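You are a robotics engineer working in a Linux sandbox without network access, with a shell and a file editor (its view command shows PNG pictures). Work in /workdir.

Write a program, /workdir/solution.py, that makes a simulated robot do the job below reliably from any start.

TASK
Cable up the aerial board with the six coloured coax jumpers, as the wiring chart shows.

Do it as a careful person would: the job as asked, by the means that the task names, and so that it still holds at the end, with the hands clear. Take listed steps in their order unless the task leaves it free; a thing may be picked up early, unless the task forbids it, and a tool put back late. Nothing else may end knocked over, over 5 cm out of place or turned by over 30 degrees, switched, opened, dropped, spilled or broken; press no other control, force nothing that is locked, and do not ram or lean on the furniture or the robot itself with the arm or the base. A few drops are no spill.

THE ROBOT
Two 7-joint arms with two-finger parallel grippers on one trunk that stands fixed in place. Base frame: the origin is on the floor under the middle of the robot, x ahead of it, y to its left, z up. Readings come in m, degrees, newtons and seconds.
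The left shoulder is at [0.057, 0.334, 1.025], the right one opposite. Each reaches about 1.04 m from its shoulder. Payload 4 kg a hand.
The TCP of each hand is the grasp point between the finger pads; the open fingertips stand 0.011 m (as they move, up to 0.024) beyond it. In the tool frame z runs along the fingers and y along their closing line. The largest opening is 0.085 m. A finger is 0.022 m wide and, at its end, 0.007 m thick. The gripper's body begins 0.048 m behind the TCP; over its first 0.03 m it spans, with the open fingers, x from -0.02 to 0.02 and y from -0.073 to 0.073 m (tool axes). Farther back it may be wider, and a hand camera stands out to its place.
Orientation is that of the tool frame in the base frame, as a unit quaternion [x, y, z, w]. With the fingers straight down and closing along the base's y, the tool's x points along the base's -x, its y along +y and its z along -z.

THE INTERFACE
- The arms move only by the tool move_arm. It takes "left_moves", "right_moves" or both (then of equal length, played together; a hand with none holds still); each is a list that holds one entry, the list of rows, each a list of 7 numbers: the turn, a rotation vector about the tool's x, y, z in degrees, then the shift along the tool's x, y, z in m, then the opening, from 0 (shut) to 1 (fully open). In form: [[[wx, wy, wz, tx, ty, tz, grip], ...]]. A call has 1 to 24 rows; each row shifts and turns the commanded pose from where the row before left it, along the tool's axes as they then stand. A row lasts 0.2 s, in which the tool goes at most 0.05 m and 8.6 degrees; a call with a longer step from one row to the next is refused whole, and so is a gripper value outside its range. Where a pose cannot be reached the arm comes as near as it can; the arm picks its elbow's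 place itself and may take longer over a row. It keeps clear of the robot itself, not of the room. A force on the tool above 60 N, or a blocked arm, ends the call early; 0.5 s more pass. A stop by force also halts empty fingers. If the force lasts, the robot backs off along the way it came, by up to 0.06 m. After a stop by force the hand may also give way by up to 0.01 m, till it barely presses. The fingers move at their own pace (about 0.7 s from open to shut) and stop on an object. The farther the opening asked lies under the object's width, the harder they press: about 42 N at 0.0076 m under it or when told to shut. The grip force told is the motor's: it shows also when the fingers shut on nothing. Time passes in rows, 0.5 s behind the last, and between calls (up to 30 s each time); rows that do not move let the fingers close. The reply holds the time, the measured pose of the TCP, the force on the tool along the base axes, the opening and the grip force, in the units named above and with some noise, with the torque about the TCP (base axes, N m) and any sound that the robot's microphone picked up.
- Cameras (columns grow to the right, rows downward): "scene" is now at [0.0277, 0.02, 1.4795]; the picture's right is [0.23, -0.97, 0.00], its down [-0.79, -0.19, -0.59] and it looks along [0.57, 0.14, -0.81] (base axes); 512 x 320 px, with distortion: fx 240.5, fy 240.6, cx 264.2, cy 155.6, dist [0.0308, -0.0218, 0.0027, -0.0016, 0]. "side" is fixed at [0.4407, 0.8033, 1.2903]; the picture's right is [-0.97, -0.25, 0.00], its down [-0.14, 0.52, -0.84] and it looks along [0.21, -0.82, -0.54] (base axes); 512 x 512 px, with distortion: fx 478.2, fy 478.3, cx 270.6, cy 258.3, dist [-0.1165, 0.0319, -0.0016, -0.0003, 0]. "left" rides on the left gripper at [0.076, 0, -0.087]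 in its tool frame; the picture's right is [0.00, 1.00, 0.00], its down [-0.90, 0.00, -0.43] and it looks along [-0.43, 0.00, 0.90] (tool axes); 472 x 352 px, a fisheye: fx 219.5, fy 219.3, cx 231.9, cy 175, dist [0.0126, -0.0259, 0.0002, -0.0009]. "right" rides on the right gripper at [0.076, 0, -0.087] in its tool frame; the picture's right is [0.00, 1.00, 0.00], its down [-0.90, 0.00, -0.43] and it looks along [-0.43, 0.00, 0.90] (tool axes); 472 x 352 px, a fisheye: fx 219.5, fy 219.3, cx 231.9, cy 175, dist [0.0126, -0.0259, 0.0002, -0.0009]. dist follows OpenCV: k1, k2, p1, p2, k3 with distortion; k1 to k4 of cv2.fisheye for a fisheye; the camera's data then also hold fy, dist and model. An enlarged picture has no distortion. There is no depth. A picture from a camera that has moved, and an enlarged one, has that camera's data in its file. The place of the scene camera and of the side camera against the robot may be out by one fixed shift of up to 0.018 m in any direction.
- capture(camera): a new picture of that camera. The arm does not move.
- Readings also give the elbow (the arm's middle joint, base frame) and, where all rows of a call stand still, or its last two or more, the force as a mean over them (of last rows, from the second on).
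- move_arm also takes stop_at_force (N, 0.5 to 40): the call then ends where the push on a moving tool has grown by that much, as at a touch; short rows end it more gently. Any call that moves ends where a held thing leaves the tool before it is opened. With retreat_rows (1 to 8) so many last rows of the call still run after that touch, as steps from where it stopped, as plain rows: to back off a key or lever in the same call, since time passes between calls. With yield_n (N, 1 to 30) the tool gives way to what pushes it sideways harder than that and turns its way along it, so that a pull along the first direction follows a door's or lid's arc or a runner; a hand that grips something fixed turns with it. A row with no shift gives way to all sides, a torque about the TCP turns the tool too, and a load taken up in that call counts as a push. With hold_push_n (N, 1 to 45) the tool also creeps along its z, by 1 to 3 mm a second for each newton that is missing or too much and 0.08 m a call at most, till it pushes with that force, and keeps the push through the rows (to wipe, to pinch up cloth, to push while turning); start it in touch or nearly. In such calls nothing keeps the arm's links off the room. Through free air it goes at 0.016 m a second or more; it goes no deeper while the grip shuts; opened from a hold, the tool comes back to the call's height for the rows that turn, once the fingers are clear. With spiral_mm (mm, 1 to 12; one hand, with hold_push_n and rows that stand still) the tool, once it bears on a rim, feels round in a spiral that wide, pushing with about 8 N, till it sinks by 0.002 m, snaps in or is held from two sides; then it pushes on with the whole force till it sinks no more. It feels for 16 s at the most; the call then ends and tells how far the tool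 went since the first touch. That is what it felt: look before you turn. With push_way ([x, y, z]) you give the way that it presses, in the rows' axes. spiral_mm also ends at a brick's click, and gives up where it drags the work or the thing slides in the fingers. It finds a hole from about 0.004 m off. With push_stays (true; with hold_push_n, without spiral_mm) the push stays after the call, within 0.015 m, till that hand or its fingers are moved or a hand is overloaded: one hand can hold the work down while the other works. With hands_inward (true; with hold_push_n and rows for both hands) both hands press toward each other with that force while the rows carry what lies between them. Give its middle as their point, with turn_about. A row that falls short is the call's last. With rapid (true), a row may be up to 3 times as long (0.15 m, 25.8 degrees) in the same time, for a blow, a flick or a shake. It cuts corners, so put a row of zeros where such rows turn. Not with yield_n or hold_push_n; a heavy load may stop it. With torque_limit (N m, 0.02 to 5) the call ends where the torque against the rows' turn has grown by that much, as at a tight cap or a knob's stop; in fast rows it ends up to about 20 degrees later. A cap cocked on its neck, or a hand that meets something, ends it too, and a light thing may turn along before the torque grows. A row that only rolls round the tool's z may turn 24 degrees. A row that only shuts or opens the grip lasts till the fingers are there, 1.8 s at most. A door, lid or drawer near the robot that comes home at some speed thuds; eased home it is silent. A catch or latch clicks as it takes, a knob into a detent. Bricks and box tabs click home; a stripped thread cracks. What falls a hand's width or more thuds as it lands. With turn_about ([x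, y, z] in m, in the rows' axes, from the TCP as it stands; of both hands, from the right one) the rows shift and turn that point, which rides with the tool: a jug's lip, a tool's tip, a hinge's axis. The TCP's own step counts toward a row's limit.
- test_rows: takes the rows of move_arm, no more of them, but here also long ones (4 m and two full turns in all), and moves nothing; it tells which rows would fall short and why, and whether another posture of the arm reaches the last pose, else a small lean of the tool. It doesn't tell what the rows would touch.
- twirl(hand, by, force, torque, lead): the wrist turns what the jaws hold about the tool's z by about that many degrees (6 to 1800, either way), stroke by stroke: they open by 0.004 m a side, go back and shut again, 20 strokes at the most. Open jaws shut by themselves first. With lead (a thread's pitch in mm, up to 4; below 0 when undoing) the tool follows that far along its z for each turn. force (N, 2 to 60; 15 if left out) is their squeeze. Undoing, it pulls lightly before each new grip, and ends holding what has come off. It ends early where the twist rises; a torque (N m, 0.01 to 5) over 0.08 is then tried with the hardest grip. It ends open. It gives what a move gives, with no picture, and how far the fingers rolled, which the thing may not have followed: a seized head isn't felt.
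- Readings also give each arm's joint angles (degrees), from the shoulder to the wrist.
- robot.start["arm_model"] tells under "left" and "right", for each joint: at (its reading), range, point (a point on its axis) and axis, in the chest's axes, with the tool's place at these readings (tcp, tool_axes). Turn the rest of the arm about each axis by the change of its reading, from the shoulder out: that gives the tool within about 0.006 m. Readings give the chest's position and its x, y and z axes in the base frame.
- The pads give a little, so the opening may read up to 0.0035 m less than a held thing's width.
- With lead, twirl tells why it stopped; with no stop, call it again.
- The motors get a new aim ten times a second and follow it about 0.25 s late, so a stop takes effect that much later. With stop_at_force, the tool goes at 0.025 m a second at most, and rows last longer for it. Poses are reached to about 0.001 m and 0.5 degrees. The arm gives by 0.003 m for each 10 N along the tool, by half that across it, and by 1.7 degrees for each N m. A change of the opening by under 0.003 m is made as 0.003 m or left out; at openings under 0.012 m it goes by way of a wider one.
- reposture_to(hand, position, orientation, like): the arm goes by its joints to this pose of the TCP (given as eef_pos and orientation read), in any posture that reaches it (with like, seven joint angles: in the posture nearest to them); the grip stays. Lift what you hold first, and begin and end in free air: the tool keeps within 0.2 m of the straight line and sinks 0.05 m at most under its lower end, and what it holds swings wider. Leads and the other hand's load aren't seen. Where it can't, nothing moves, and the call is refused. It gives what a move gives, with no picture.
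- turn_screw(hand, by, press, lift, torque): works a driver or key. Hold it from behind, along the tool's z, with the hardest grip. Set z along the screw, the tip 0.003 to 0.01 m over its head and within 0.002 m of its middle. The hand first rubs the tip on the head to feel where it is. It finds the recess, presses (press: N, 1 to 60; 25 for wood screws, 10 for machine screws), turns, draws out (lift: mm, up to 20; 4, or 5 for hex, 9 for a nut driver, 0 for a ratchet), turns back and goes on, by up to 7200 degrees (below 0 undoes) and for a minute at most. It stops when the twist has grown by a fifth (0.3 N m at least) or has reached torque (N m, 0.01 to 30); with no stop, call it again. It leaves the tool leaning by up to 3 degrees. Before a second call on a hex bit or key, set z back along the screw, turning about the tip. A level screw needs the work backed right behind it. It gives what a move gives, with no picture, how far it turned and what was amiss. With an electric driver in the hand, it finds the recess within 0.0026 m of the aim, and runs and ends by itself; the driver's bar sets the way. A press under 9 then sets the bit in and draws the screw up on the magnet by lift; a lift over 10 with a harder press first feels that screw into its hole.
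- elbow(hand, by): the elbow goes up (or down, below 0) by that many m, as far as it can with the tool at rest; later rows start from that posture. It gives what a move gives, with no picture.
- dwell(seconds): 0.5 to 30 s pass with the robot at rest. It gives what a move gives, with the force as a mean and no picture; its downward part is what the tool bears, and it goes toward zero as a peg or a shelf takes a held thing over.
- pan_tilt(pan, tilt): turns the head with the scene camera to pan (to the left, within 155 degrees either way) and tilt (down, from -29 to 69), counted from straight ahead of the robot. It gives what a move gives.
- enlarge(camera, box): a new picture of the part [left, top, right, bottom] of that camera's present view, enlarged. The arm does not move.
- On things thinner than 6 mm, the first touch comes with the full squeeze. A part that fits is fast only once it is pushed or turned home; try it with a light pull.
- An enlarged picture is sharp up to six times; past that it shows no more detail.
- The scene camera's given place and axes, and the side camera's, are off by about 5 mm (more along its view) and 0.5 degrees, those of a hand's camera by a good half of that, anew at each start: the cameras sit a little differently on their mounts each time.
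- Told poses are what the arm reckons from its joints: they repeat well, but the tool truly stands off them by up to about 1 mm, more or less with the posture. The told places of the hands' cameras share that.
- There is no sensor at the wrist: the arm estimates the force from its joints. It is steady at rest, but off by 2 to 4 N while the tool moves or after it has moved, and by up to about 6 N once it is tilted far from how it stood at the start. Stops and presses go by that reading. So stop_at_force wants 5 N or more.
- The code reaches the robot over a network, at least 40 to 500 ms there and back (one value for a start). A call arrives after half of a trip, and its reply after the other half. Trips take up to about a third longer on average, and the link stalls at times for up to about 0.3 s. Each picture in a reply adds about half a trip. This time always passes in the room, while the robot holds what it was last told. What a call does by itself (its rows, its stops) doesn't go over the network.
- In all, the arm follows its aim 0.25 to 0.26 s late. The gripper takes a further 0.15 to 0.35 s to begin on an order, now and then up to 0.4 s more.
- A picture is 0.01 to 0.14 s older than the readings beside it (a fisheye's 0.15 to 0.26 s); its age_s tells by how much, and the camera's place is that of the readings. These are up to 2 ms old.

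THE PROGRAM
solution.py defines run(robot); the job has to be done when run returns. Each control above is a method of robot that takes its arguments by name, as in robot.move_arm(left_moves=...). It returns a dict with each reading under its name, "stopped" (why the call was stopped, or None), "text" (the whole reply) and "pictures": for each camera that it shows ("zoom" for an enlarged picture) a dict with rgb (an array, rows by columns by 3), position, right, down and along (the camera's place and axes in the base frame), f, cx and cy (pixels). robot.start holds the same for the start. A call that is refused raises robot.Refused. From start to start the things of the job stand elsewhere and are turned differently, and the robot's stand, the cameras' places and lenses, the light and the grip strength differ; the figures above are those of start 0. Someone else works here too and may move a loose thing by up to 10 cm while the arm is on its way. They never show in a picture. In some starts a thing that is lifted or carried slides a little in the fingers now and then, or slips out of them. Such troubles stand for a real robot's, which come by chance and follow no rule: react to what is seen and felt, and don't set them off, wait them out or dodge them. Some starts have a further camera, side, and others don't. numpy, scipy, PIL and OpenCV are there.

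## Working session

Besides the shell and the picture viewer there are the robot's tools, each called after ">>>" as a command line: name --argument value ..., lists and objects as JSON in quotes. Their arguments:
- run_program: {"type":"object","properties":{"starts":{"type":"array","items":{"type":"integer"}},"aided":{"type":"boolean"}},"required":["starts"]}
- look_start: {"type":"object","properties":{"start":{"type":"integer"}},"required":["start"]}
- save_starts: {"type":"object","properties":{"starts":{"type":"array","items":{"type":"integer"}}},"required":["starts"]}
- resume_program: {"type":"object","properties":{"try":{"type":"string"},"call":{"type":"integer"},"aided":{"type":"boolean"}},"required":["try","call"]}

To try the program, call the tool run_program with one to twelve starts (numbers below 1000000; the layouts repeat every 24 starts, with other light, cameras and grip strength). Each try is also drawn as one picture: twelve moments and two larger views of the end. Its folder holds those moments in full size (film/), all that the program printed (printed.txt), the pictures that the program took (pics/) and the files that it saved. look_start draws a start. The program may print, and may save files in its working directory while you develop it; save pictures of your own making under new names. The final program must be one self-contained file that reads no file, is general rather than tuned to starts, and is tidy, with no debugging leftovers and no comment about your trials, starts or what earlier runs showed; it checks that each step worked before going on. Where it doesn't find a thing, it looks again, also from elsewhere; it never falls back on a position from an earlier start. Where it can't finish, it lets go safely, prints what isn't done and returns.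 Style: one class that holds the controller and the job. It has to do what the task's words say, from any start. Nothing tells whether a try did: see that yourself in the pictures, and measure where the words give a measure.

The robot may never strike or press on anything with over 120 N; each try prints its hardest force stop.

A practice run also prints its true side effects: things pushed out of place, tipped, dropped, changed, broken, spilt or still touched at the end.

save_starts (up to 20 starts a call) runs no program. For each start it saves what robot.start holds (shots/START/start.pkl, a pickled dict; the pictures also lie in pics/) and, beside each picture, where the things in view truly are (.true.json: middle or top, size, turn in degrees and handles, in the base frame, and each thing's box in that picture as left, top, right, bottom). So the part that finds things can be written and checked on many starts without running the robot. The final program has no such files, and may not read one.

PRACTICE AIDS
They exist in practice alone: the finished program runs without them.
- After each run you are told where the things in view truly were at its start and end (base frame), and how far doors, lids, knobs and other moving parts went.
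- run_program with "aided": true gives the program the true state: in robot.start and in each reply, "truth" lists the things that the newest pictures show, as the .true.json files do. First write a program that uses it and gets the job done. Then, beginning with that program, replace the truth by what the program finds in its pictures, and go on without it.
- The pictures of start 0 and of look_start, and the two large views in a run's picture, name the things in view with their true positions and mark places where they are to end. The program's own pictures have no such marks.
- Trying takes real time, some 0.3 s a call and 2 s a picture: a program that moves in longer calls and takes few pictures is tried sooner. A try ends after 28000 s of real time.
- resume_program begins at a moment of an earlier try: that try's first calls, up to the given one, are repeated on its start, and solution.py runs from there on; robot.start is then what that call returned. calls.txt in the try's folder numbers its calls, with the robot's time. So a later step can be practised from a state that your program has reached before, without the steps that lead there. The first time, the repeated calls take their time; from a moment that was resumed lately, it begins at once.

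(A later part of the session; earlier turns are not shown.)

```bash
cd /workdir; sed -n 1,400p src/e_job.py
```

```text
class Cabler:
    """The robot's controller and the job. A step that fails raises RuntimeError."""

    def __init__(self, robot):
        self.robot = robot
        self.now = robot.start
        self.lens = {name: dict(robot.start["pictures"][name], size=robot.start["pictures"][name]["rgb"].shape[1::-1])
                     for name in ("scene", "left", "right")}
        self.errors = {name: np.zeros(13) for name in self.lens}
        self.mount = {}
        for hand in SIDE:
            (position, axes), camera = self.pose(hand), self.as_view(hand, self.lens[hand])
            self.mount[hand] = (axes.T @ (camera.position - position), camera.axes @ axes)
        self.opening = {hand: FULL_GAP for hand in SIDE}
        self.held = {hand: None for hand in SIDE}
        self.board = None
        self.board_top = None
        self.tray = []
        self.seated = set()
        self.popped = False
        self.colour = None
        self.mirages = []
        self.mishaps = []

    # ------------------------------------------------------------ moving

    def joints(self, hand):
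        return np.array(self.now[hand + "_joint angles"])

    def pose(self, hand):
        axes = Rotation.from_quat(self.now[hand + "_orientation"]).as_matrix()
        return true_pose(hand, self.joints(hand), self.errors[hand][6:], self.now[hand + "_eef_pos"], axes)

    def act(self, control, **arguments):
        """Calls a control that gives readings."""
        self.now = getattr(self.robot, control)(**arguments)
        self.popped |= self.heard("pop")
        if self.now["stopped"] and "stop_at_force" not in arguments:
            raise RuntimeError(f"{control} was stopped: {self.now['stopped']}")

    def heard(self, sound):
        return sound in str(self.now.get("heard"))

    def shift(self, goals, speed=0.16, rest=0, **options):
        """Shifts the aim of each hand by what lies between its pose and its goal, on an eased straight line."""
        legs = {}
        for hand, (position, axes) in goals.items():
            here, frame = self.pose(hand)
            legs[hand] = (frame.T @ (position - here), Rotation.from_matrix(frame.T @ axes).as_rotvec())
        count = int(1 + max(max(np.linalg.norm(way) / (0.2 * speed), np.degrees(np.linalg.norm(spin)) / 5.5)
                            for way, spin in legs.values()))
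        t = np.linspace(0, 1, count + 1)
        done = 3 * t ** 2 - 2 * t ** 3
        rows = {}
        for hand, (way, spin) in legs.items():
            part = np.diff(done)[:, None]
            steps = np.hstack([np.degrees(spin) * part, Rotation.from_rotvec(-spin * done[:-1, None]).apply(way) * part])
            rows[hand + "_moves"] = [[*row, self.opening[hand] / FULL_GAP] for row in steps.tolist() + [[0] * 6] * rest]
        for first in range(0, count + rest, 24):
            self.act("move_arm", **{name: [r[first:first + 24]] for name, r in rows.items()}, **options)
            if self.now["stopped"]:
                break

    def miss(self, goals):
        """How far the hands stand from their goals; a turn counts with a lever of 5 cm."""
        return max(np.linalg.norm(self.pose(hand)[0] - position)
                   + 0.05 * Rotation.from_matrix(self.pose(hand)[1].T @ axes).magnitude()
                   for hand, (position, axes) in goals.items())

    def move(self, goals, within=0.004, speed=0.16, rest=0):
        """Moves hands through free air to {hand: (position, axes)}."""
        for _ in range(3):
            self.shift(goals, speed, rest)
            if self.miss(goals) < within:
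                return
        if self.miss(goals) > max(2 * within, 0.006):
            raise RuntimeError("a hand fell short of its goal")

    def within_reach(self, hand, pose):
        """Whether an arm gets to a pose without a great change of its posture."""
        return any(np.abs(joints - self.joints(hand)).max() < 70 for _, joints in postures(hand, *pose))

    def reposture(self, hand, pose, joints):
        """Goes by the joints to a pose; False if the arm finds no way."""
        try:
            self.act("reposture_to", hand=hand, position=pose[0].tolist(), like=joints.tolist(),
                     orientation=Rotation.from_matrix(pose[1]).as_quat().tolist())
        except self.robot.Refused:
            return False
        return True

    def travel(self, hand, pose):
        """Takes a hand to a pose high above the table, in a comfortable posture; with a jumper, in stages."""
        choices = [joints for _, joints in postures(hand, *pose)]
        if not choices:
            raise RuntimeError(f"the {hand} arm cannot reach its goal")
        if not self.held[hand] and any(self.reposture(hand, pose, joints) for joints in choices[:6]):
            return
        present = self.joints(hand)
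        for joints in np.linspace(present, choices[0], 2 + int(np.abs(choices[0] - present).max() / 75))[1:]:
            if not self.reposture(hand, tool_pose(hand, joints), joints):
                self.move({hand: tool_pose(hand, joints)}, 0.02, speed=0.1)

    def grip(self, hand, opening):
        """Opens or shuts the fingers and gives the gap that they reach."""
        self.opening[hand] = opening
        self.act("move_arm", **{hand + "_moves": [[[0] * 6 + [opening / FULL_GAP]] * 3]})
        return self.now[hand + "_finger_gap"]

    def park(self, hand):
        """Takes a hand up and out to its side, clear of the board and of the scene camera's view."""
        position, axes = self.pose(hand)
        if position[2] < ALOFT_Z - 0.02:
            self.move({hand: aloft(hand, position, axes, ALOFT_Z)}, 0.02)
        place = np.array([0.47, 0.42 * SIDE[hand], 1.12])
        if np.linalg.norm(position - place) > 0.02:
            choices = [turn(UP, -SIDE[hand] * heading) @ leaning(-90 * SIDE[hand], 0) for heading in (0, 90, 180)]
            roll = self.joints(hand)[6]
            axes = min(choices, key=lambda a: abs(postures(hand, place, a)[0][1][6] - roll))
            self.travel(hand, (place, axes))

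    def park_both(self):
        for hand in sorted(SIDE, key=lambda hand: -self.pose(hand)[0][2]):
            self.park(hand)

    def dislike(self, positions, axes, reach):
        """A cost for tool poses that are like those in which a step has failed."""
        return sum(10 * np.exp(-(Rotation.from_matrix(frame.T @ axes).magnitude() / 0.35) ** 2
                               - ((positions - place) ** 2).sum(1) / reach ** 2) for place, frame in self.mishaps)

    # ------------------------------------------------------------ looking

    def as_view(self, camera, picture):
        return Record(camera=camera, joints=self.joints(camera) if camera in SIDE else None, rgb=picture["rgb"],
                      position=np.array(picture["position"]), f=picture["f"],
                      axes=np.array([picture[k] for k in ("right", "down", "along")]),
                      centre=np.array([picture["cx"], picture["cy"]]))

    def raw_look(self, camera, point, width):
        """An enlarged picture of so many metres round a point, with the camera's place as it is told."""
        lens = self.lens[camera]
        if camera == "scene":
            eye, frame = lens["position"], self.as_view(camera, lens).axes
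        else:
            position, axes = self.pose(camera)
            eye, frame = position + axes @ self.mount[camera][0], self.mount[camera][1] @ axes.T
        ray = frame @ (point - eye)
        off = np.arctan2(np.hypot(*ray[:2]), ray[2])
        pixel = lens["f"] * unit(ray[:2]) * (np.tan(off) if camera == "scene" else off) + [lens["cx"], lens["cy"]]
        size = np.array(lens["size"])
        half = lens["f"] * width / 2 / (ray[2] if camera == "scene" else np.linalg.norm(ray))
        half = np.minimum(half * (size / size[0] if camera == "scene" else 1), size / 2)
        pixel = np.clip(pixel, half, size - half)
        reply = self.robot.enlarge(camera=camera, box=[int(round(v)) for v in (*(pixel - half), *(pixel + half))])
        return self.as_view(camera, reply["pictures"]["zoom"])

    def look(self, camera, point, width):
        return corrected(self.raw_look(camera, point, width), self.errors[camera])

    def hover(self, hand, point, axes, distance):
        """Takes a hand to where its camera looks at a point from a distance; False if that is out of reach."""
        offset, frame = self.mount[hand]
        position = point - axes @ (distance * frame[2] + offset)
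        if not postures(hand, position, axes):
            return False
        self.travel(hand, (position, axes))
        self.act("dwell", seconds=0.5)
        return True

    def look_past_fingers(self, hand, point, width):
        return without_fingers(self.look(hand, point, width), *self.pose(hand), self.now[hand + "_finger_gap"])

    def table_tiles(self):
        """The middles of six scene pictures that cover the table within the arms' reach."""
        y = 0.03 if self.board is None else self.board[1] + 0.02
        return [np.array([x, y + dy, TABLE_Z]) for x in (0.57, 0.82) for dy in (0.31, 0.0, -0.31)]

    # ------------------------------------------------------------ the board

    def survey(self, pan):
        """Finds the board and the tray, and sets the cameras and the arms right by the board's sockets."""
        self.errors = {name: np.zeros(13) for name in self.lens}
        self.park_both()
        self.act("pan_tilt", pan=pan, tilt=47)
        self.lens["scene"].update(self.robot.capture(camera="scene")["pictures"]["scene"])
        tiles = [self.raw_look("scene", tile, 0.42) for tile in self.table_tiles()]
        guess = np.array([0.65, 0.03, TABLE_Z + SOCKET_HEIGHT, 0])
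        self.board, fit = match_board(tiles, guess, (0.17, 0.22), np.arange(-30, 30.5))
        if fit < 3.5:
            raise RuntimeError("the aerial board was not found")
        middle, close = socket_places(self.board).mean(0), []
        for hand, side in SIDE.items():
            for axes in (leaning(0, 30), leaning(-60 * side, 30) @ HALF_TURN, leaning(-35 * side, 8),
                         leaning(-90 * side, 12), leaning(-75 * side, 38)):
                if self.hover(hand, middle, axes, 0.27):
                    close.append(self.raw_look(hand, middle, 0.33))
            self.park(hand)
        guesses = [match_board([view], self.board, (0.04, 0.04), np.arange(-2, 2.5))[0] for view in close]
        self.adjust(tiles + close, [self.board] * len(tiles) + guesses, 0.005)
        self.adjust(tiles + close, [self.board] * len(tiles + close), 0.002)
        view = self.look("scene", middle, 0.46)
        if len(spot_mouths(view, socket_places(self.board), 0.003)) < 8:
            raise RuntimeError("the aerial board has moved")
        self.board_top = top_view(view, self.board)
        self.tray = self.tray_boxes([corrected(view, self.errors["scene"]) for view in tiles])

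    def adjust(self, views, guesses, reach):
        """Fits the board's pose and the errors of cameras and arms to the socket mouths in all views."""
        seen = []
        for view, guess in zip(views, guesses):
            mouths = spot_mouths(corrected(view, self.errors[view.camera]), socket_places(guess), reach)
            if mouths:
                seen.append((view, list(mouths), np.array(list(mouths.values()))))

        def unpack(x):
            return x[:4], dict(zip(self.errors, x[4:].reshape(-1, 13)))

        def misfits(board, errors):
            return [(project(corrected(view, errors[view.camera]), socket_places(board)[index]) - pixels)
                    * pixel_size(view, socket_places(board).mean(0)) / MM for view, index, pixels in seen]

        def residuals(x):
            board, errors = unpack(x)
            priors = [error * np.repeat([25, 60], [6, 7]) for error in errors.values()]
            return np.concatenate([m.ravel() for m in misfits(board, errors)] + priors)

        start = np.concatenate([self.board, *self.errors.values()])
        board, errors = unpack(least_squares(residuals, start, loss="soft_l1", f_scale=0.4,
                                             x_scale=[MM] * 3 + [0.3] + [MM] * 39).x)
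        for camera in errors:
            good = [(np.hypot(*m.T) < 1).sum() for m, s in zip(misfits(board, errors), seen) if s[0].camera == camera]
            if sum(good) < (8 if camera == "scene" else 16):
                raise RuntimeError(f"the {camera} camera saw too few sockets")
        self.board, self.errors = board, errors

    def follow_board(self, cameras):
        """Looks whether the board still lies where it did, and notes its new place if not."""
        places = socket_places(self.board)
        likeness, board = max((match_top(self.look(camera, places.mean(0), 0.6), self.board_top, self.board)
                               for camera in cameras), key=lambda match: match[0])
        if likeness > 0.33 and np.linalg.norm(socket_places(board) - places, axis=1).max() > 0.005:
            self.board = board

    def socket(self, name):
        return socket_places(self.board)[list(SOCKETS).index(name)]

    def table_z(self):
        return self.board[2] - SOCKET_HEIGHT

    def fixtures(self):
        """Boxes round the base plate, the two rows of modules and the tray."""
        spans = [((-67, 137), (-188, 161), -30), ((-53, 14), (-172, 157), -8), ((60, 135), (-181, 154), -8)]
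        return [box(self.board[:3] + turn(UP, self.board[3]) @ [np.mean(x), np.mean(y), top - 50] * MM, self.board[3],
                    np.array([np.ptp(x) / 2, np.ptp(y) / 2, 50]) * MM) for x, y, top in spans] + self.tray

    def over_board(self, point):
        return clearance(np.append(point[:2], self.table_z())[None], self.fixtures()[:1]) < 0.01

    def tray_boxes(self, views):
        """The blue tray: the ground on which both its foot and its rim lie within its outline."""
        step, rim, inside = 2 * MM, 0.047, []
        for height in (0, rim):
            grid = plane_grid(np.array([0.75, 0.1, self.table_z() + height]), level(0), level(90), (0.35, 0.6), step)
            blue = np.any([(sample(colour_maps(v.rgb, "blue")[0], project(v, grid)) > 0.3)
                           & in_picture(v, project(v, grid)) for v in views], 0).astype(np.uint8)
            blobs, _ = cv2.findContours(cv2.dilate(blue, np.ones((2, 2))), cv2.RETR_EXTERNAL, cv2.CHAIN_APPROX_SIMPLE)
            if not blobs:
                return []
            inside.append(cv2.fillConvexPoly(0 * blue, cv2.convexHull(max(blobs, key=cv2.contourArea)), 1))
        ground = grid[(inside[0] & inside[1]) > 0]
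        if len(ground) * step ** 2 < 0.012:
            return []
        middle, size, heading = cv2.minAreaRect(ground[:, :2].astype(np.float32))
        return [box([*middle, self.table_z()], heading, [size[0] / 2, size[1] / 2, rim])]

    def cable_boxes(self):
        """The room that the jumpers on the board take up."""
        ends = [(self.socket(back), self.socket(front)) for back, front, _ in WIRING.values() if back in self.seated]
        return [box((a + b) / 2, heading_of(a - b), [np.linalg.norm(a - b) / 2 + 0.01, 0.012, 0.12]) for a, b in ends]

    # ------------------------------------------------------------ picking a jumper up

    def lying_plugs(self, view, middle, half, count, least, expected=()):
        """Plugs of the present colour that lie on the table round a point, or where they are expected."""
        middle = np.append(middle[:2], self.table_z() + BODY_R * MM)
        guesses = plug_candidates(view, self.colour, middle, level(0), level(90), half,
                                  level(np.arange(0.0, 360, 10)), count)
        plugs = [fit_plug([view], self.colour, guess, 2 * MM * level(np.array([0, 90])), 0.1 * UP, blurs=(0.8, 0.4))
                 for guess in [*expected, *(guess for guess in guesses if guess.score > least - 0.05)]]
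        return [plug for plug in plugs if plug.score > least]

    def table_views(self, near):
        """Each tile of the table with a view of it, from the scene camera or, near, from a hand's."""
        if not near:
            return [(tile, self.look("scene", tile, 0.42)) for tile in self.table_tiles()]
        views = []
        for hand, side in SIDE.items():
            for tile in sorted(self.table_tiles(), key=lambda tile: -side * tile[1])[:4]:
                if self.hover(hand, tile, leaning(heading_of(tile - shoulder(hand)), 10), 0.42):
                    views.append((tile, self.look_past_fingers(hand, tile, 0.42)))
            self.park(hand)
        return views

    def search_table(self):
        """Both plugs of the present jumper, without those that a close look has not borne out."""
        for near in (False, True):
            plugs = [plug for tile, view in self.table_views(near)
                     for plug in self.lying_plugs(view, tile, (0.17, 0.2), 5, LEAST_FIT[self.colour])
                     if clearance(plug.middle[None], self.fixtures()) > 0
                     and all(np.linalg.norm(plug.middle - mirage) > 0.015 for mirage in self.mirages)]
            if plugs:
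                return distinct(plugs)[:2]
        self.mirages = []
        raise RuntimeError("the jumper was not found")

    def plan_grasp(self, plugs, others, hands, like=None):
        """The best way for one of the hands to take one of the lying plugs."""
        best = None
        for plug in plugs:
            positions, axes, openings, widths, awkward = lying_grasps(plug)
            outline = gripper_points(0) + openings[:, None, None] * (gripper_points(1) - gripper_points(0))
            points = positions[:, None] + outline @ axes.transpose(0, 2, 1)
            way = points[:, None] - np.array([0, 0.025, 0.05])[:, None, None] * axes[:, None, None, :, 2]
            loose = [b for p in others if np.linalg.norm(p.middle - plug.middle) > 0.012 for b in plug_boxes(p)]
            room = np.minimum(clearance(way, self.fixtures()).min(1), points[:, 18:, 2].min(1) - self.table_z())
            awkward = (awkward + self.dislike(positions, axes, 0.03) + np.maximum(0.010 - room, 0) / 0.002
                       + np.maximum(0.006 - clearance(way, self.cable_boxes()).min(1), 0) / 0.002
                       + np.maximum(0.003 - clearance(points, loose), 0) / 0.0004)
            if like is not None:
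                awkward = awkward + np.degrees(Rotation.from_matrix(like.T @ axes).magnitude()) / 10
            for hand in hands:
                reach = np.maximum(*(stretch(hand, positions - d * axes[:, :, 2], axes) for d in (0, 0.05)))
                costs = (awkward + np.maximum(reach - 0.70, 0) / 0.015 + 2 * (hand == "right" and self.order_matters())
                         + np.where((room > 0.002) & (reach < 0.729), 0, np.inf))
                for k in np.argsort(costs)[:80]:
                    cost = costs[k] + min([c for c, _ in postures(hand, positions[k], axes[k])], default=np.inf)
                    if cost < (best.cost if best else np.inf):
                        best = Record(cost=cost, hand=hand, plug=plug, pose=(positions[k], axes[k]),
                                      opening=openings[k], width=widths[k])
        if best is None:
            raise RuntimeError("no hand can get at the jumper")
        return best

    def pick_up(self):
        """Takes the present jumper off the table by one plug."""
        self.park_both()
        self.follow_board(["scene"])
        plugs = self.search_table()
        grasp = self.plan_grasp(plugs, plugs, SIDE)
        hand = grasp.hand
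        self.grip(hand, NARROW_GAP)
        self.travel(hand, aloft(hand, *backed(grasp.pose, 0.05), ALOFT_Z))
        for _ in range(3):
            self.move({hand: backed(grasp.pose, 0.05)}, rest=2)
            expected = grasp.plug
            near = self.lying_plugs(self.look(hand, expected.middle, 0.13), expected.middle, 0.035, 4, 0.24, [expected])
            if not near:
                self.mirages.append(expected.middle)
                raise RuntimeError("the plug no longer lies where it was seen")
            plug = max(near, key=lambda p: p.score + 0.05 * p.axis @ expected.axis
                       - 5 * np.linalg.norm(p.middle - expected.middle))
            grasp = self.plan_grasp([plug], distinct(near + plugs), [hand], grasp.pose[1])
            if self.miss({hand: backed(grasp.pose, 0.05)}) < 0.015:
                break
        self.grip(hand, grasp.opening)
        self.move({hand: backed(grasp.pose, 0.018)}, 0.0015)
        self.shift({hand: (grasp.pose[0] - 0.002 * UP, grasp.pose[1])}, stop_at_force=20)
        if self.miss({hand: grasp.pose}) > 0.005:
            raise RuntimeError("the fingers met something on their way to the plug")
        self.take(hand, grasp.plug, grasp.width)
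        self.move({hand: backed(self.pose(hand), 0.04)}, speed=0.08)
        self.move({hand: aloft(hand, *self.pose(hand), CARRY_Z)}, 0.01, speed=0.11)

    def take(self, hand, plug, width=PLUG_WIDTH):
        """Shuts the fingers on a plug or its cable, and notes where the plug lies from them."""
        position, axes = self.pose(hand)
        opening = self.opening[hand]
        if abs(self.grip(hand, 0.0) - width) > 0.003:
            self.grip(hand, opening)
            raise RuntimeError("the fingers did not shut on the jumper")
        flat = np.array([1.0, 0.0, 1.0])
        self.held[hand] = Record(middle=flat * (axes.T @ (plug.middle - position)),
                                 axis=unit(flat * (axes.T @ plug.axis)), firm=False)

    # ------------------------------------------------------------ from hand to hand

    def heading(self, hand):
        """Where a hand's fingers lean when it plugs: from the side at the back row, from the front otherwise."""
        return self.board[3] - (80 * SIDE[hand] if hand == WIRING[self.colour][2] else 0)

    def held_plug(self, hand):
        position, axes = self.pose(hand)
        return Record(middle=position + axes @ self.held[hand].middle, axis=axes @ self.held[hand].axis)

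    def tip_down(self, hand, lean):
        """The axes of a hand that leans along its heading, rolled so that its plug points down rather than up."""
        return leaning(self.heading(hand), lean) @ (HALF_TURN if self.held[hand].axis[0] < 0 else np.eye(3))
```

```bash
cd /workdir; sed -n 400,800p src/e_job.py
```

```text
    def hanging_pose(self, hand):
        """The pose in which a hand lets its jumper's other plug hang at the station."""
        held = self.held[hand]
        axes = self.tip_down(hand, 35 if held.axis[0] > 0 else 45)
        drop = np.interp((axes @ held.axis)[2], [-1, -0.7, 0], [0.175, 0.2, 0.235])
        return pose_for(STATION + drop * UP - 0.07 * level(self.heading(hand)), axes, held.middle)

    def hanging_plug(self, hand, expected, half):
        """The plug that hangs round a point, or None. The holder's camera helps if it is on the underside."""
        cameras = [hand, OTHER[hand]] if self.held[OTHER[hand]].axis[0] > 0 else [hand]
        views = [self.look_past_fingers(camera, expected, 2 * half + 0.06) for camera in cameras]
        plug = find_hanging(views, self.colour, expected, half)
        return plug if plug.score > 0.34 else None

    def plan_take(self, hand, plug, holder):
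        """The best way to take a hanging plug, clear of its cable and of the other hand at the pose holder."""
        positions, axes, awkward = hanging_grasps(plug, self.heading(hand))
        points = positions[:, None] + gripper_points(WIDE_GAP) @ axes.transpose(0, 2, 1)
        way = points[:, None] - np.array([0, 0.025, 0.05])[:, None, None] * axes[:, None, None, :, 2]
        room = clearance(way, gripper_boxes(*holder)).min(1)
        top = np.append(0.7 * plug.middle[:2] + 0.3 * holder[0][:2], holder[0][2] + 0.02)
        cable = np.linspace(plug.middle - 0.06 * plug.axis, top, 10)
        slack = clearance((cable - positions[:, None]) @ axes, gripper_boxes(np.zeros(3), np.eye(3))[1:])
        reach = stretch(hand, positions, axes)
        change = np.degrees(Rotation.from_matrix(self.pose(hand)[1].T @ axes).magnitude())
        costs = (awkward + change / 10 + self.dislike(positions, axes, 0.08) + (np.maximum(0.02 - slack, 0) / 0.005) ** 2
                 + (np.maximum(0.03 - room, 0) + np.maximum(reach - 0.70, 0)) / 0.003
                 + np.where((room > 0.012) & (reach < 0.72), 0, np.inf))
        return Record(cost=costs.min(), pose=(positions[costs.argmin()], axes[costs.argmin()]))

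    def present(self, hand, plug):
        """Turns the holder round its hanging plug, if that makes the plug's slant easier for a hand to take."""
        holder = OTHER[hand]
        position, axes = self.pose(holder)
        ways = []
        for yaw in (0, -20, 25, 50):
            spin = turn(UP, -SIDE[holder] * yaw)
            pose = (plug.middle + spin @ (position - plug.middle), spin @ axes)
            turned = Record(middle=plug.middle, axis=spin @ plug.axis)
            if not yaw or (stretch(holder, *pose) < 0.71 and self.within_reach(holder, pose)):
                ways.append((self.plan_take(hand, turned, pose).cost + (yaw != 0) * (1.5 + abs(yaw) / 30), yaw, pose, turned))
        _, yaw, pose, turned = min(ways, key=lambda way: way[0])
        if yaw:
            self.move({holder: pose}, 0.006, speed=0.08)
        return turned

    def take_hanging(self, hand):
        """Takes the plug that hangs from the other hand, in the grip for plugging."""
        holder = OTHER[hand]
        pose = self.hanging_pose(holder)
        if self.miss({holder: pose}) > 0.02:
            self.park(hand)
            self.travel(holder, pose)
        upright, ahead = leaning(self.heading(hand), 45), level(self.heading(hand))
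        self.grip(hand, WIDE_GAP)
        self.travel(hand, pose_for(STATION - 0.13 * ahead + 0.05 * UP, upright))
        for aside, up, half in ((0, 0.05, 0.06), (0.05, 0.08, 0.085), (-0.05, 0.02, 0.085), (0, -0.01, 0.085)):
            self.move({hand: pose_for(STATION - 0.12 * ahead + aside * upright[:, 1] + up * UP, upright)}, rest=2)
            plug = self.hanging_plug(hand, STATION, half)
            if plug:
                break
        else:
            raise RuntimeError("the hanging plug was not found")
        plug = self.present(hand, plug)
        for _ in range(4):
            take = self.plan_take(hand, plug, self.pose(holder))
            if np.isinf(take.cost):
                raise RuntimeError("the plug hangs too close to the other hand")
            self.move({hand: backed(take.pose, 0.05)}, 0.006, speed=0.12, rest=2)
            before, plug = plug, self.hanging_plug(hand, plug.middle, 0.035)
            if plug is None:
                raise RuntimeError("the hanging plug was lost from sight")
            if np.linalg.norm(plug.middle - before.middle) < 0.006 and angle(plug.axis, before.axis) < 10:
                break
        axes = self.pose(hand)[1]
        for _ in range(3):
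            self.move({hand: pose_for(plug.middle, axes)}, 0.002, speed=0.05, rest=2)
            before, plug = plug, follow_plug(self.look(hand, plug.middle, 0.09), self.colour, plug)
            if plug.score < 0.3:
                plug = self.hanging_plug(hand, before.middle, 0.025) or before
            if np.linalg.norm(plug.middle - before.middle) < 0.003:
                break
        self.take(hand, plug)
        self.check_grip(hand)
        if hand == "right" and self.order_matters():
            self.held[holder].firm = False

    def order_matters(self):
        """Whether the left hand should take its plug last. The cable's arch then leans away from the free sockets."""
        return self.colour != list(WIRING)[-1]

    def check_grip(self, hand):
        """Measures how the plug lies in a hand, and whether that grip will do for plugging."""
        position, axes = self.pose(hand)
        plug = self.held_plug(hand)
        plug = fit_held(self.look(hand, plug.middle, 0.07), self.colour, plug, axes)
        middle, axis = axes.T @ (plug.middle - position), axes.T @ plug.axis
        corner = np.array([0.011, 0, PAD_END]) - middle
        firm = (plug.score > 0.17 and angle(axis, GRIP_AXIS) < 13 and min(corner[0], corner[2]) > -0.001
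                and 0.002 < corner @ axis < 0.011 and np.linalg.norm(np.cross(corner, axis)) < 0.007)
        self.held[hand] = Record(middle=middle, axis=axis, firm=bool(firm))

    def hand_over(self, giver):
        """Lowers the giver's plug ahead of the other hand's, tip down, and leaves it hanging from that hand."""
        keeper = OTHER[giver]
        top, ahead = self.hanging_pose(keeper), level(self.heading(keeper))
        kept = top[0] + top[1] @ self.held[keeper].middle
        axes = self.tip_down(giver, np.clip(angle(self.held[giver].axis, UP), 35, 60))
        way = [(0.07, kept + 0.12 * unit(ahead - level(self.heading(giver))) - 0.09 * UP),
               (0.0, kept + 0.1 * ahead - 0.11 * UP), (0.0, STATION + 0.1 * (UP + axes @ self.held[giver].axis))]
        below = self.held_plug(giver).middle[2] < self.held_plug(keeper).middle[2] - 0.1
        for lower, place in way[2 * below:]:
            self.move({keeper: (top[0] - lower * UP, top[1]), giver: pose_for(place, axes, self.held[giver].middle)},
                      0.01, speed=0.1)
        self.held[giver] = None
        self.grip(giver, WIDE_GAP)
        self.move({giver: pose_for(STATION - 0.15 * level(self.heading(giver)) + 0.02 * UP, axes)}, 0.01)

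    # ------------------------------------------------------------ plugging

    def over(self, hand, mouth, height):
        """The pose that holds a hand's plug upright, so high above where it is seated."""
        axes = aligned(leaning(self.heading(hand), 45), self.held[hand].axis, -UP)
        return pose_for(mouth + (SEATED + height) * UP, axes, self.held[hand].middle)

    def waiting_place(self):
        """Where the front plug waits while the back one is worked on: a little short of its own socket."""
        back, front = (self.socket(name) for name in WIRING[self.colour][:2])
        return back + 0.12 * unit(front - back - 0.04 * level(self.board[3]))

    def carry_to_board(self):
        """Brings both plugs level with each other, and then down over their sockets."""
        back, _, back_hand = WIRING[self.colour]
        places = {back_hand: self.socket(back), OTHER[back_hand]: self.waiting_place()}
        if abs(np.subtract(*(self.held_plug(hand).middle[2] for hand in SIDE))) > 0.07:
            middle = np.mean(list(places.values()), 0)
            self.move({hand: self.over(hand, STATION + place - middle, 0.04) for hand, place in places.items()},
                      0.01, speed=0.1)
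        for heights in ((0.18, 0.2), (0.06, 0.1)):
            self.move({hand: self.over(hand, place, height) for (hand, place), height in zip(places.items(), heights)},
                      0.006, speed=0.11, rest=2)

    def find_mouth(self, hand, name):
        """Takes a hand's plug over a socket and gives the place of its mouth, as the hand's camera shows it."""
        for hidden in (False, True):
            mouth = self.socket(name)
            self.move({hand: self.over(hand, mouth, 0.06)}, speed=0.1, rest=2)
            view = self.look(hand, mouth, 0.07)
            for pixel in spot_mouths(view, [mouth], 0.007).values():
                ray = np.append((pixel - view.centre) / view.f, 1) @ view.axes
                return view.position + ray * (mouth[2] - view.position[2]) / ray[2]
            if not hidden:
                self.raise_hands()
                self.follow_board(["scene", *SIDE])
                if all(self.held.values()):
                    self.carry_to_board()
        return mouth

    def plug_in(self, hand, name):
        """Seats the held plug in a socket and lets go."""
        mouth = self.find_mouth(hand, name)
        if not any(self.insert(hand, mouth) for _ in range(2)):
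            self.held[hand].firm = False
            raise RuntimeError(f"the plug did not click into {name}")
        self.seated.add(name)
        self.held[hand] = None
        self.grip(hand, NARROW_GAP)
        self.withdraw(hand)

    def insert(self, hand, mouth):
        """Measures the grip and presses at one spot after another, till the plug enters. True if it is then fast."""
        self.move({hand: self.over(hand, mouth, 0.025)}, speed=0.08, rest=2)
        self.check_grip(hand)
        if not self.held[hand].firm:
            raise RuntimeError("the plug has shifted in the fingers")
        ahead = level(self.heading(hand))
        for forth, aside in ((0, 0), (-1.8, 0), (1.8, 0), (0, 1.6), (0, -1.6), (-3.6, 0), (3.6, 0)):
            spot = mouth + MM * (forth * ahead + aside * np.cross(UP, ahead))
            self.move({hand: self.over(hand, spot, 0.013)}, 0.0007, speed=0.05)
            entered, fast = self.press(hand, mouth)
            if entered:
                return fast
        return False

    def press(self, hand, mouth):
        """Presses in stages, harder only while the plug sinks, and tries it with a light pull once it clicks.

        The arm is a spring: the push grows with how far its aim lies below the hand, and it would
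        drive the hand away from the shoulder. So the aim also gives way sideways.
        Tells whether the plug has entered the socket, and whether it is fast.
        """
        start = aim = self.pose(hand)[0]
        free = np.array(self.now[hand + "_force"])
        inward, give = level(heading_of(shoulder(hand) - start)), np.zeros(3)
        for count, (stage, highest) in enumerate(PRESS_STAGES):
            way = give - stage * UP + (count > 0) * 0.18 * stage * inward
            self.nudge(hand, way)
            aim = aim + way
            height = self.held_plug(hand).middle[2] - mouth[2] - SEATED
            if self.heard("snap"):
                way = self.pose(hand)[0] + 0.0025 * UP - aim
                self.nudge(hand, way)
                aim = aim + way
                if not self.heard("pop"):
                    return True, True
                self.popped = False
                break
            if height > highest:
                break
            give = np.clip(0.5 * MM * (self.now[hand + "_force"] - free) * [1, 1, 0], -0.002, 0.002)
        self.nudge(hand, start - aim)
        return count > 1, False

    def nudge(self, hand, way):
        position, axes = self.pose(hand)
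        self.shift({hand: (position + way, axes)}, speed=0.02)

    def withdraw(self, hand):
        """Draws an empty hand back along its fingers and then level, and lifts it over a cable that holds it back."""
        position, axes = backed(self.pose(hand), 0.06)
        if stretch(hand, position, axes) < 0.72:
            self.shift({hand: (position, axes)}, stop_at_force=GENTLE + 3)
        ahead = level(heading_of(axes[:, 2]))
        goals = [self.pose(hand)[0] - back * ahead for back in (0.11, 0.07, 0.03)]
        goals = [goal for goal in goals if 0.29 < stretch(hand, goal, axes) < 0.72]
        for _ in range(4 if goals and axes[2, 2] > -0.92 else 0):
            self.shift({hand: (np.append(goals[0][:2], self.pose(hand)[0][2]), axes)}, stop_at_force=GENTLE)
            if not self.now["stopped"]:
                break
            self.shift({hand: (self.pose(hand)[0] + 0.02 * ahead + 0.035 * UP, axes)}, stop_at_force=GENTLE)

    def unplug(self, hand, name):
        """Draws the present jumper's seated plug again, so that its other plug can be taken anew."""
        other = OTHER[hand]
        if self.held[other]:
            self.move({other: pose_for(self.waiting_place() + 0.11 * UP, self.pose(other)[1], self.held[other].middle)})
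        else:
            self.park(other)
        plug = Record(middle=self.socket(name) + SEATED * UP, axis=-UP)
        pose = pose_for(plug.middle, leaning(self.heading(hand), 45))
        outside = backed((pose[0] - 0.11 * level(self.heading(hand)), pose[1]), 0.06)
        self.grip(hand, NARROW_GAP)
        if self.miss({hand: outside}) > 0.03:
            self.park(hand)
            self.travel(hand, aloft(hand, *outside, ALOFT_Z))
            self.move({hand: outside}, 0.01)
        self.move({hand: backed(pose, 0.06)}, speed=0.1)
        self.move({hand: pose}, 0.002, speed=0.04)
        self.take(hand, plug)
        self.seated.discard(name)
        self.nudge(hand, 0.05 * UP)
        self.popped = False
        self.check_grip(hand)
        self.raise_hands()

    def inspect(self):
        """Looks which socket has lost its plug: with the scene camera and, if that shows none, from both sides."""
        self.park_both()
        self.follow_board(["scene"])
        middle = socket_places(self.board).mean(0)
        for camera in ("scene", *SIDE):
            if camera in SIDE and not self.hover(camera, middle, leaning(-50 * SIDE[camera], 25), 0.4):
                continue
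            view = self.look(camera, middle, 0.42)
            lost = {name for colour, ends in WIRING.items() for name in self.seated.intersection(ends)
                    if shows_empty(view, colour, self.socket(name))}
            self.seated -= lost
            self.park_both()
            if lost:
                break
        self.popped = False

    # ------------------------------------------------------------ the job

    def feel_grips(self):
        """Notes which plugs have slid in the fingers or out of them, and opens the hands that are empty."""
        for hand in SIDE:
            gap = self.now[hand + "_finger_gap"]
            if self.held[hand] and gap < 0.0015:
                self.held[hand] = None
                self.grip(hand, NARROW_GAP)
            elif self.held[hand] and gap < PLUG_WIDTH - 0.003:
                self.held[hand].firm = False

    def raise_hands(self):
        """Takes the hands straight up from the work, as far as the jumper allows."""
        holders = [hand for hand in SIDE if self.held[hand]]
        for hand in SIDE:
            if hand not in holders:
                if self.over_board(self.pose(hand)[0]):
                    self.withdraw(hand)
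                self.shift({hand: aloft(hand, *self.pose(hand), ALOFT_Z)})
        if holders:
            tethered = WIRING[self.colour][0] in self.seated
            height = self.board[2] + 0.09 if tethered else ALOFT_Z if len(holders) == 2 else CARRY_Z
            rise = height - min(self.pose(hand)[0][2] for hand in holders)
            if rise > 0.01:
                self.shift({hand: aloft(hand, *self.pose(hand), self.pose(hand)[0][2] + rise) for hand in holders}, 0.1)

    def recover(self):
        """After a failed step: notes where it failed and what the hands still hold, and takes them up."""
        self.mishaps += [self.pose(hand) for hand in SIDE if not self.held[hand]]
        self.act("dwell", seconds=0.5)
        self.feel_grips()
        self.raise_hands()

    def next_step(self):
        """Does what the present jumper needs next, as it lies, hangs or is held."""
        back, front, back_hand = WIRING[self.colour]
        self.feel_grips()
        holders = [hand for hand in SIDE if self.held[hand]]
        loose = [hand for hand in holders if not self.held[hand].firm]
        if front in self.seated:
            self.unplug(OTHER[back_hand], front)
        elif back in self.seated:
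            if holders and not loose:
                self.plug_in(OTHER[back_hand], front)
            else:
                self.unplug(back_hand, back)
        elif not holders:
            self.pick_up()
        elif len(holders) == 1:
            self.take_hanging(OTHER[holders[0]])
        elif loose:
            self.hand_over(min(loose, key=lambda hand: self.held_plug(hand).middle[2]))
        else:
            self.carry_to_board()
            self.plug_in(back_hand, back)

    def lay_down(self, hand):
        """Lowers a hanging jumper onto the table, beside the board."""
        self.park(OTHER[hand])
        spot = socket_places(self.board).mean(0) + 0.245 * level(self.board[3] + 90 * SIDE[hand])
        high, low = np.append(spot[:2] + [0.06, 0], CARRY_Z), np.append(spot[:2], self.table_z() + 0.07)
        axes = leaning(heading_of(spot - shoulder(hand)), 35) @ (HALF_TURN if self.held[hand].axis[0] < 0 else np.eye(3))
        self.travel(hand, (high, axes))
        self.move({hand: (low, axes)}, 0.01, speed=0.1)

    def let_go(self):
        """Leaves a held jumper hanging from its seated plug, or else on the table."""
        self.feel_grips()
        if all(self.held.values()):
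            self.hand_over(min(SIDE, key=lambda hand: self.held_plug(hand).middle[2]))
        for hand in SIDE:
            if self.held[hand] and self.seated.isdisjoint(WIRING[self.colour]):
                self.lay_down(hand)
            self.held[hand] = None
            self.grip(hand, NARROW_GAP)
        self.raise_hands()

    def attempt(self, step, *arguments):
        """Runs a step and tells whether it worked."""
        try:
            step(*arguments)
        except (RuntimeError, self.robot.Refused) as trouble:
            print(f"{self.colour + ' jumper' if self.colour else 'Looking round'}: {trouble}")
            return False
        return True

    def connected(self, colour):
        return self.seated.issuperset(WIRING[colour][:2])

    def connect(self, colour):
        """Works on a jumper till both its plugs are seated, or gives it up."""
        self.colour, self.mirages, self.mishaps = colour, [], []
        failures = 0
        for _ in range(24):
            failures = 0 if self.attempt(self.next_step) else failures + 1
            if failures:
                self.attempt(self.recover)
            if failures % 3 == 2 and not all(self.held.values()) and self.seated.isdisjoint(WIRING[colour]):
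                self.attempt(self.let_go)
            if self.connected(colour) and self.popped:
                self.attempt(self.inspect)
            if self.connected(colour):
                return
        self.attempt(self.let_go)

    def run(self):
        if any(self.attempt(self.survey, pan) for pan in (0, 8, -8)):
            for colour in 2 * list(WIRING):
                if not self.connected(colour):
                    self.connect(colour)
        self.attempt(self.park_both)
        for colour, (back, front, _) in WIRING.items():
            if not self.connected(colour):
                print(f"Not done: the {colour} jumper from {back} to {front}.")


def run(robot):
    Cabler(robot).run()
```

```bash
cd /workdir; dev/L 035_start15 325 410 170 | head -50; ls runs/035_start15/o_03[3-9]*; cat dev/t_hang.py; cat dev/mont.py; cat dev/lib.py
```

```text
326 571   grasp left 2.1 [0.8533 0.0627 0.7657] z [ 0.3424 -0.4778 -0.809 ] y [ 0.8129  0.5825 -0.    ] x [-0.4712  0.6576 -0.5878] D 0.699 open 22 14
330 578   took left 0.0139 [ 6.3  0.  18.7]
332 584 == step blue {'left': False, 'right': None} 6
332 584 take_hanging right
341 606   hanging [ 0.6114 -0.0461  1.0123] [ 0.4977 -0.1666 -0.8512] 32 [0.63 0.15] err [-0.6 -3.1  0.3] tilt 31 1.2s
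341 606   hanging None [(array([ 0.612, -0.043,  1.012]), 31), (array([ 0.558, -0.001,  1.214]), 91)]
344 610   hanging [ 0.6117 -0.0452  1.0126] [ 0.5684 -0.1453 -0.8098] 36 [0.41 0.36] err [-0.3 -2.2  0.6] tilt 31 1.6s
347 614   hanging [ 0.6131 -0.0452  1.0131] [ 0.5095 -0.1528 -0.8468] 32 [0.2  0.53] err [ 1.1 -2.2  1.1] tilt 31 1.0s
347 614   hanging None [(array([ 0.612, -0.043,  1.012]), 31), (array([ 0.558, -0.001,  1.214]), 91)]
347 614 TROUBLE call 347 blue jumper: the hanging plug was lost from sight
348 614   truth [(array([ 0.612, -0.043,  1.012]), 31), (array([ 0.558, -0.001,  1.214]), 91)]
352 626 == step blue {'left': False, 'right': None} 6
352 626 take_hanging right
357 631   hanging [ 0.6117 -0.0454  1.0125] [ 0.5088 -0.1628 -0.8454] 32 [0.61 0.17] err [-0.3 -2.4  0.5] tilt 31 1.3s
357 631   hanging None [(array([ 0.612, -0.043,  1.012]), 31), (array([ 0.558, -0.001,  1.214]), 91)]
360 634   hanging [ 0.6122 -0.0451  1.0126] [ 0.5596 -0.1477 -0.8155] 35 [0.41 0.35] err [ 0.2 -2.1  0.6] tilt 31 1.7s
363 638   hanging [ 0.6117 -0.0454  1.0127] [ 0.522  -0.1537 -0.839 ] 33 [0.64 0.17] err [-0.3 -2.4  0.7] tilt 31 1.0s
363 638   hanging None [(array([ 0.612, -0.043,  1.012]), 31), (array([ 0.558, -0.001,  1.214]), 91)]
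363 638 TROUBLE call 363 blue jumper: the hanging plug was lost from sight
364 638   truth [(array([ 0.612, -0.043,  1.012]), 31), (array([ 0.558, -0.001,  1.214]), 91)]
368 650 let_go
375 668 == step blue {'left': None, 'right': None} 6
375 668 pick_up
377 672   top 0.85 [0. 0. 0. 0.]
383 672   grasp left 1.3 [0.7104 0.2614 0.7662] z [ 0.3079 -0.0266 -0.9511] y [ 0.086   0.9963 -0.    ] x [-0.9475  0.0818 -0.309 ] D 0.560 open 22 14
387 685   grasp left 1.3 [0.7101 0.2614 0.7662] z [ 0.3077 -0.0286 -0.9511] y [ 0.0926  0.9957 -0.    ] x [-0.947   0.0881 -0.309 ] D 0.560 open 22 14
391 692   took left 0.0136 [ 1.4 -0.  19.8]
393 697 == step blue {'left': False, 'right': None} 6
393 697 take_hanging right
399 706   hanging [ 0.6106 -0.0564  1.0182] [ 0.4618 -0.1696 -0.8706] 29 [0.64 0.16] err [-0.4 -2.4  0.2] tilt 29 1.3s
399 706   hanging None [(array([ 0.611, -0.054,  1.018]), 29), (array([ 0.557, -0.001,  1.199]), 76)]
402 710   hanging [ 0.6112 -0.0549  1.0178] [ 0.4403 -0.2407 -0.865 ] 30 [0.56 0.21] err [ 0.2 -0.9 -0.2] tilt 29 1.8s
402 710   hanging None [(array([ 0.611, -0.054,  1.018]), 29), (array([ 0.557, -0.002,  1.199]), 76)]
405 714   hanging [ 0.6122 -0.0064  0.9356] [-0.3669 -0.0164 -0.9301] 22 [0.29 0.06] err [  1.2  47.6 -82.4] tilt 29 1.8s
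405 714   hanging None [(array([ 0.611, -0.054,  1.018]), 29), (array([ 0.557, -0.001,  1.199]), 76)]
408 718   hanging [ 0.6107 -0.0548  1.018 ] [ 0.4409 -0.2465 -0.8631] 30 [0.66 0.2 ] err [-0.3 -0.8  0. ] tilt 29 1.7s
408 718   hanging None [(array([ 0.611, -0.054,  1.018]), 29), (array([ 0.557, -0.002,  1.199]), 76)]
408 718 TROUBLE call 408 blue jumper: the hanging plug was not found
409 718   truth [(array([ 0.611, -0.054,  1.018]), 29), (array([ 0.557, -0.002,  1.199]), 76)]
runs/035_start15/o_0341_blue_hang0.jpg
runs/035_start15/o_0341_blue_hang1.jpg
runs/035_start15/o_0344_blue_hang0.jpg
runs/035_start15/o_0344_blue_hang1.jpg
runs/035_start15/o_0347_blue_hang0.jpg
runs/035_start15/o_0347_blue_hang1.jpg
runs/035_start15/o_0357_blue_hang0.jpg
runs/035_start15/o_0357_blue_hang1.jpg
runs/035_start15/o_0360_blue_hang0.jpg
runs/035_start15/o_0360_blue_hang1.jpg
runs/035_start15/o_0363_blue_hang0.jpg
runs/035_start15/o_0363_blue_hang1.jpg
runs/035_start15/o_0387_blue_lying.jpg
runs/035_start15/o_0399_blue_hang0.jpg
runs/035_start15/o_0399_blue_hang1.jpg
exec(open('/workdir/dev/lib.py').read())
ims=[];R=[]
for run in sys.argv[1:]:
  fs=sorted(glob.glob(f'runs/{run}/v_*.pkl'))
  for a,b in zip(fs,fs[1:]):
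    A,B=loadp(a),loadp(b)
    if A.camera=='scene' or B.camera!=OTHER[A.camera] or np.abs(A.point-B.point).max()>1e-9: continue
    half=0.085 if np.allclose(A.point,STATION) else 0.035
    V=[without_fingers(A.view,*A.pose[A.camera],0.06),without_fingers(B.view,*B.pose[B.camera],0.014)]
    t=time.time(); p=find_hanging(V,A.colour,A.point,half)
    c,tilt=min(B.truth,key=lambda x:np.linalg.norm(x[0]-p.middle),default=(p.middle,0))
    e=np.linalg.norm(p.middle-c)*1000; R.append((A.colour,e,p.score)); e>6 and print(run,b[-8:-4],A.colour,half,np.round((p.middle-c)*1000,1),round(angle(p.axis,-UP)),tilt,np.round(p.scores,2),'%.2f'%p.score,'%.1fs'%(time.time()-t))
    ims+=[cv2.resize(draw(v,[p]),(300,300)) for v in V]
sheet(ims[:24],6)

for c in WIRING: print(c,sorted(round(r[2],2) for r in R if r[0]==c and r[1]<=6))
import sys,cv2,numpy as np
out=sys.argv[1]; cols=int(sys.argv[2]); S=int(sys.argv[3]); fs=sys.argv[4:]
ims=[]
for f in fs:
    im=cv2.imread(f); k=S/max(im.shape[:2]); im=cv2.resize(im,None,fx=k,fy=k,interpolation=cv2.INTER_CUBIC if k>1 else cv2.INTER_AREA)
    cv2.putText(im,f.split('/')[-1][:-4],(4,16),0,0.5,(0,0,255),1); ims.append(im)
H=max(i.shape[0] for i in ims); W=max(i.shape[1] for i in ims)
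ims=[cv2.copyMakeBorder(i,0,H-i.shape[0],0,W-i.shape[1],0) for i in ims]
while len(ims)%cols: ims.append(np.zeros_like(ims[0]))
cv2.imwrite(out,np.vstack([np.hstack(ims[r:r+cols]) for r in range(0,len(ims),cols)]))
import sys,json,pickle,glob,time
exec(''.join(open(f).read() for f in sorted(glob.glob('/workdir/src/[a-d]_*.py'))))
np.set_printoptions(precision=3,suppress=True,linewidth=200)
def toview(d):
    return Record(rgb=d['rgb'],position=np.array(d['position'],float),axes=np.array([d['right'],d['down'],d['along']],float),f=d['f'],centre=np.array([d['cx'],d['cy']]))
def loadv(path):
    d=json.load(open(path[:-4]+'.json')); d['rgb']=cv2.imread(path)[:,:,::-1].copy(); return toview(d)
def draw(view,plugs,crop=None,size=256,held=False,text=None):
    k=1; im=view.rgb[:,:,::-1].copy(); o=np.zeros(2)
    if crop is not None:
        c=project(view,plugs[0].middle); h=crop/pixel_size(view,plugs[0].middle); k=size/(2*h); o=c-h
        im=cv2.warpAffine(im,np.array([[k,0,-k*o[0]],[0,k,-k*o[1]]]),(size,size),flags=cv2.INTER_CUBIC)
    for p in plugs:
        P,N=plug_outline(p.middle[None],p.axis[None],view.position,held)
        for u in (project(view,P[0])-o)*k: cv2.circle(im,(int(u[0]*16),int(u[1]*16)),12,(255,0,255),-1,cv2.LINE_AA,4)
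    if text: cv2.putText(im,text,(3,14),0,0.45,(0,0,255),1)
    return im
def sheet(ims,cols,out='/workdir/v/m.png'):
    ims=list(ims)
    while len(ims)%cols: ims.append(np.zeros_like(ims[0]))
    cv2.imwrite(out,np.vstack([np.hstack(ims[r:r+cols]) for r in range(0,len(ims),cols)]))
def loadp(f):
    d=pickle.load(open(f,'rb')); d['view']=Record(**d['view']); return Record(**d)
```

```bash
cd /workdir; python dev/mont.py v/m.png 4 340 runs/035_start15/o_0341_blue_hang?.jpg runs/035_start15/o_0347_blue_hang?.jpg runs/035_start15/o_0399_blue_hang?.jpg runs/035_start15/o_0402_blue_hang?.jpg
```

```text
(no output)
```

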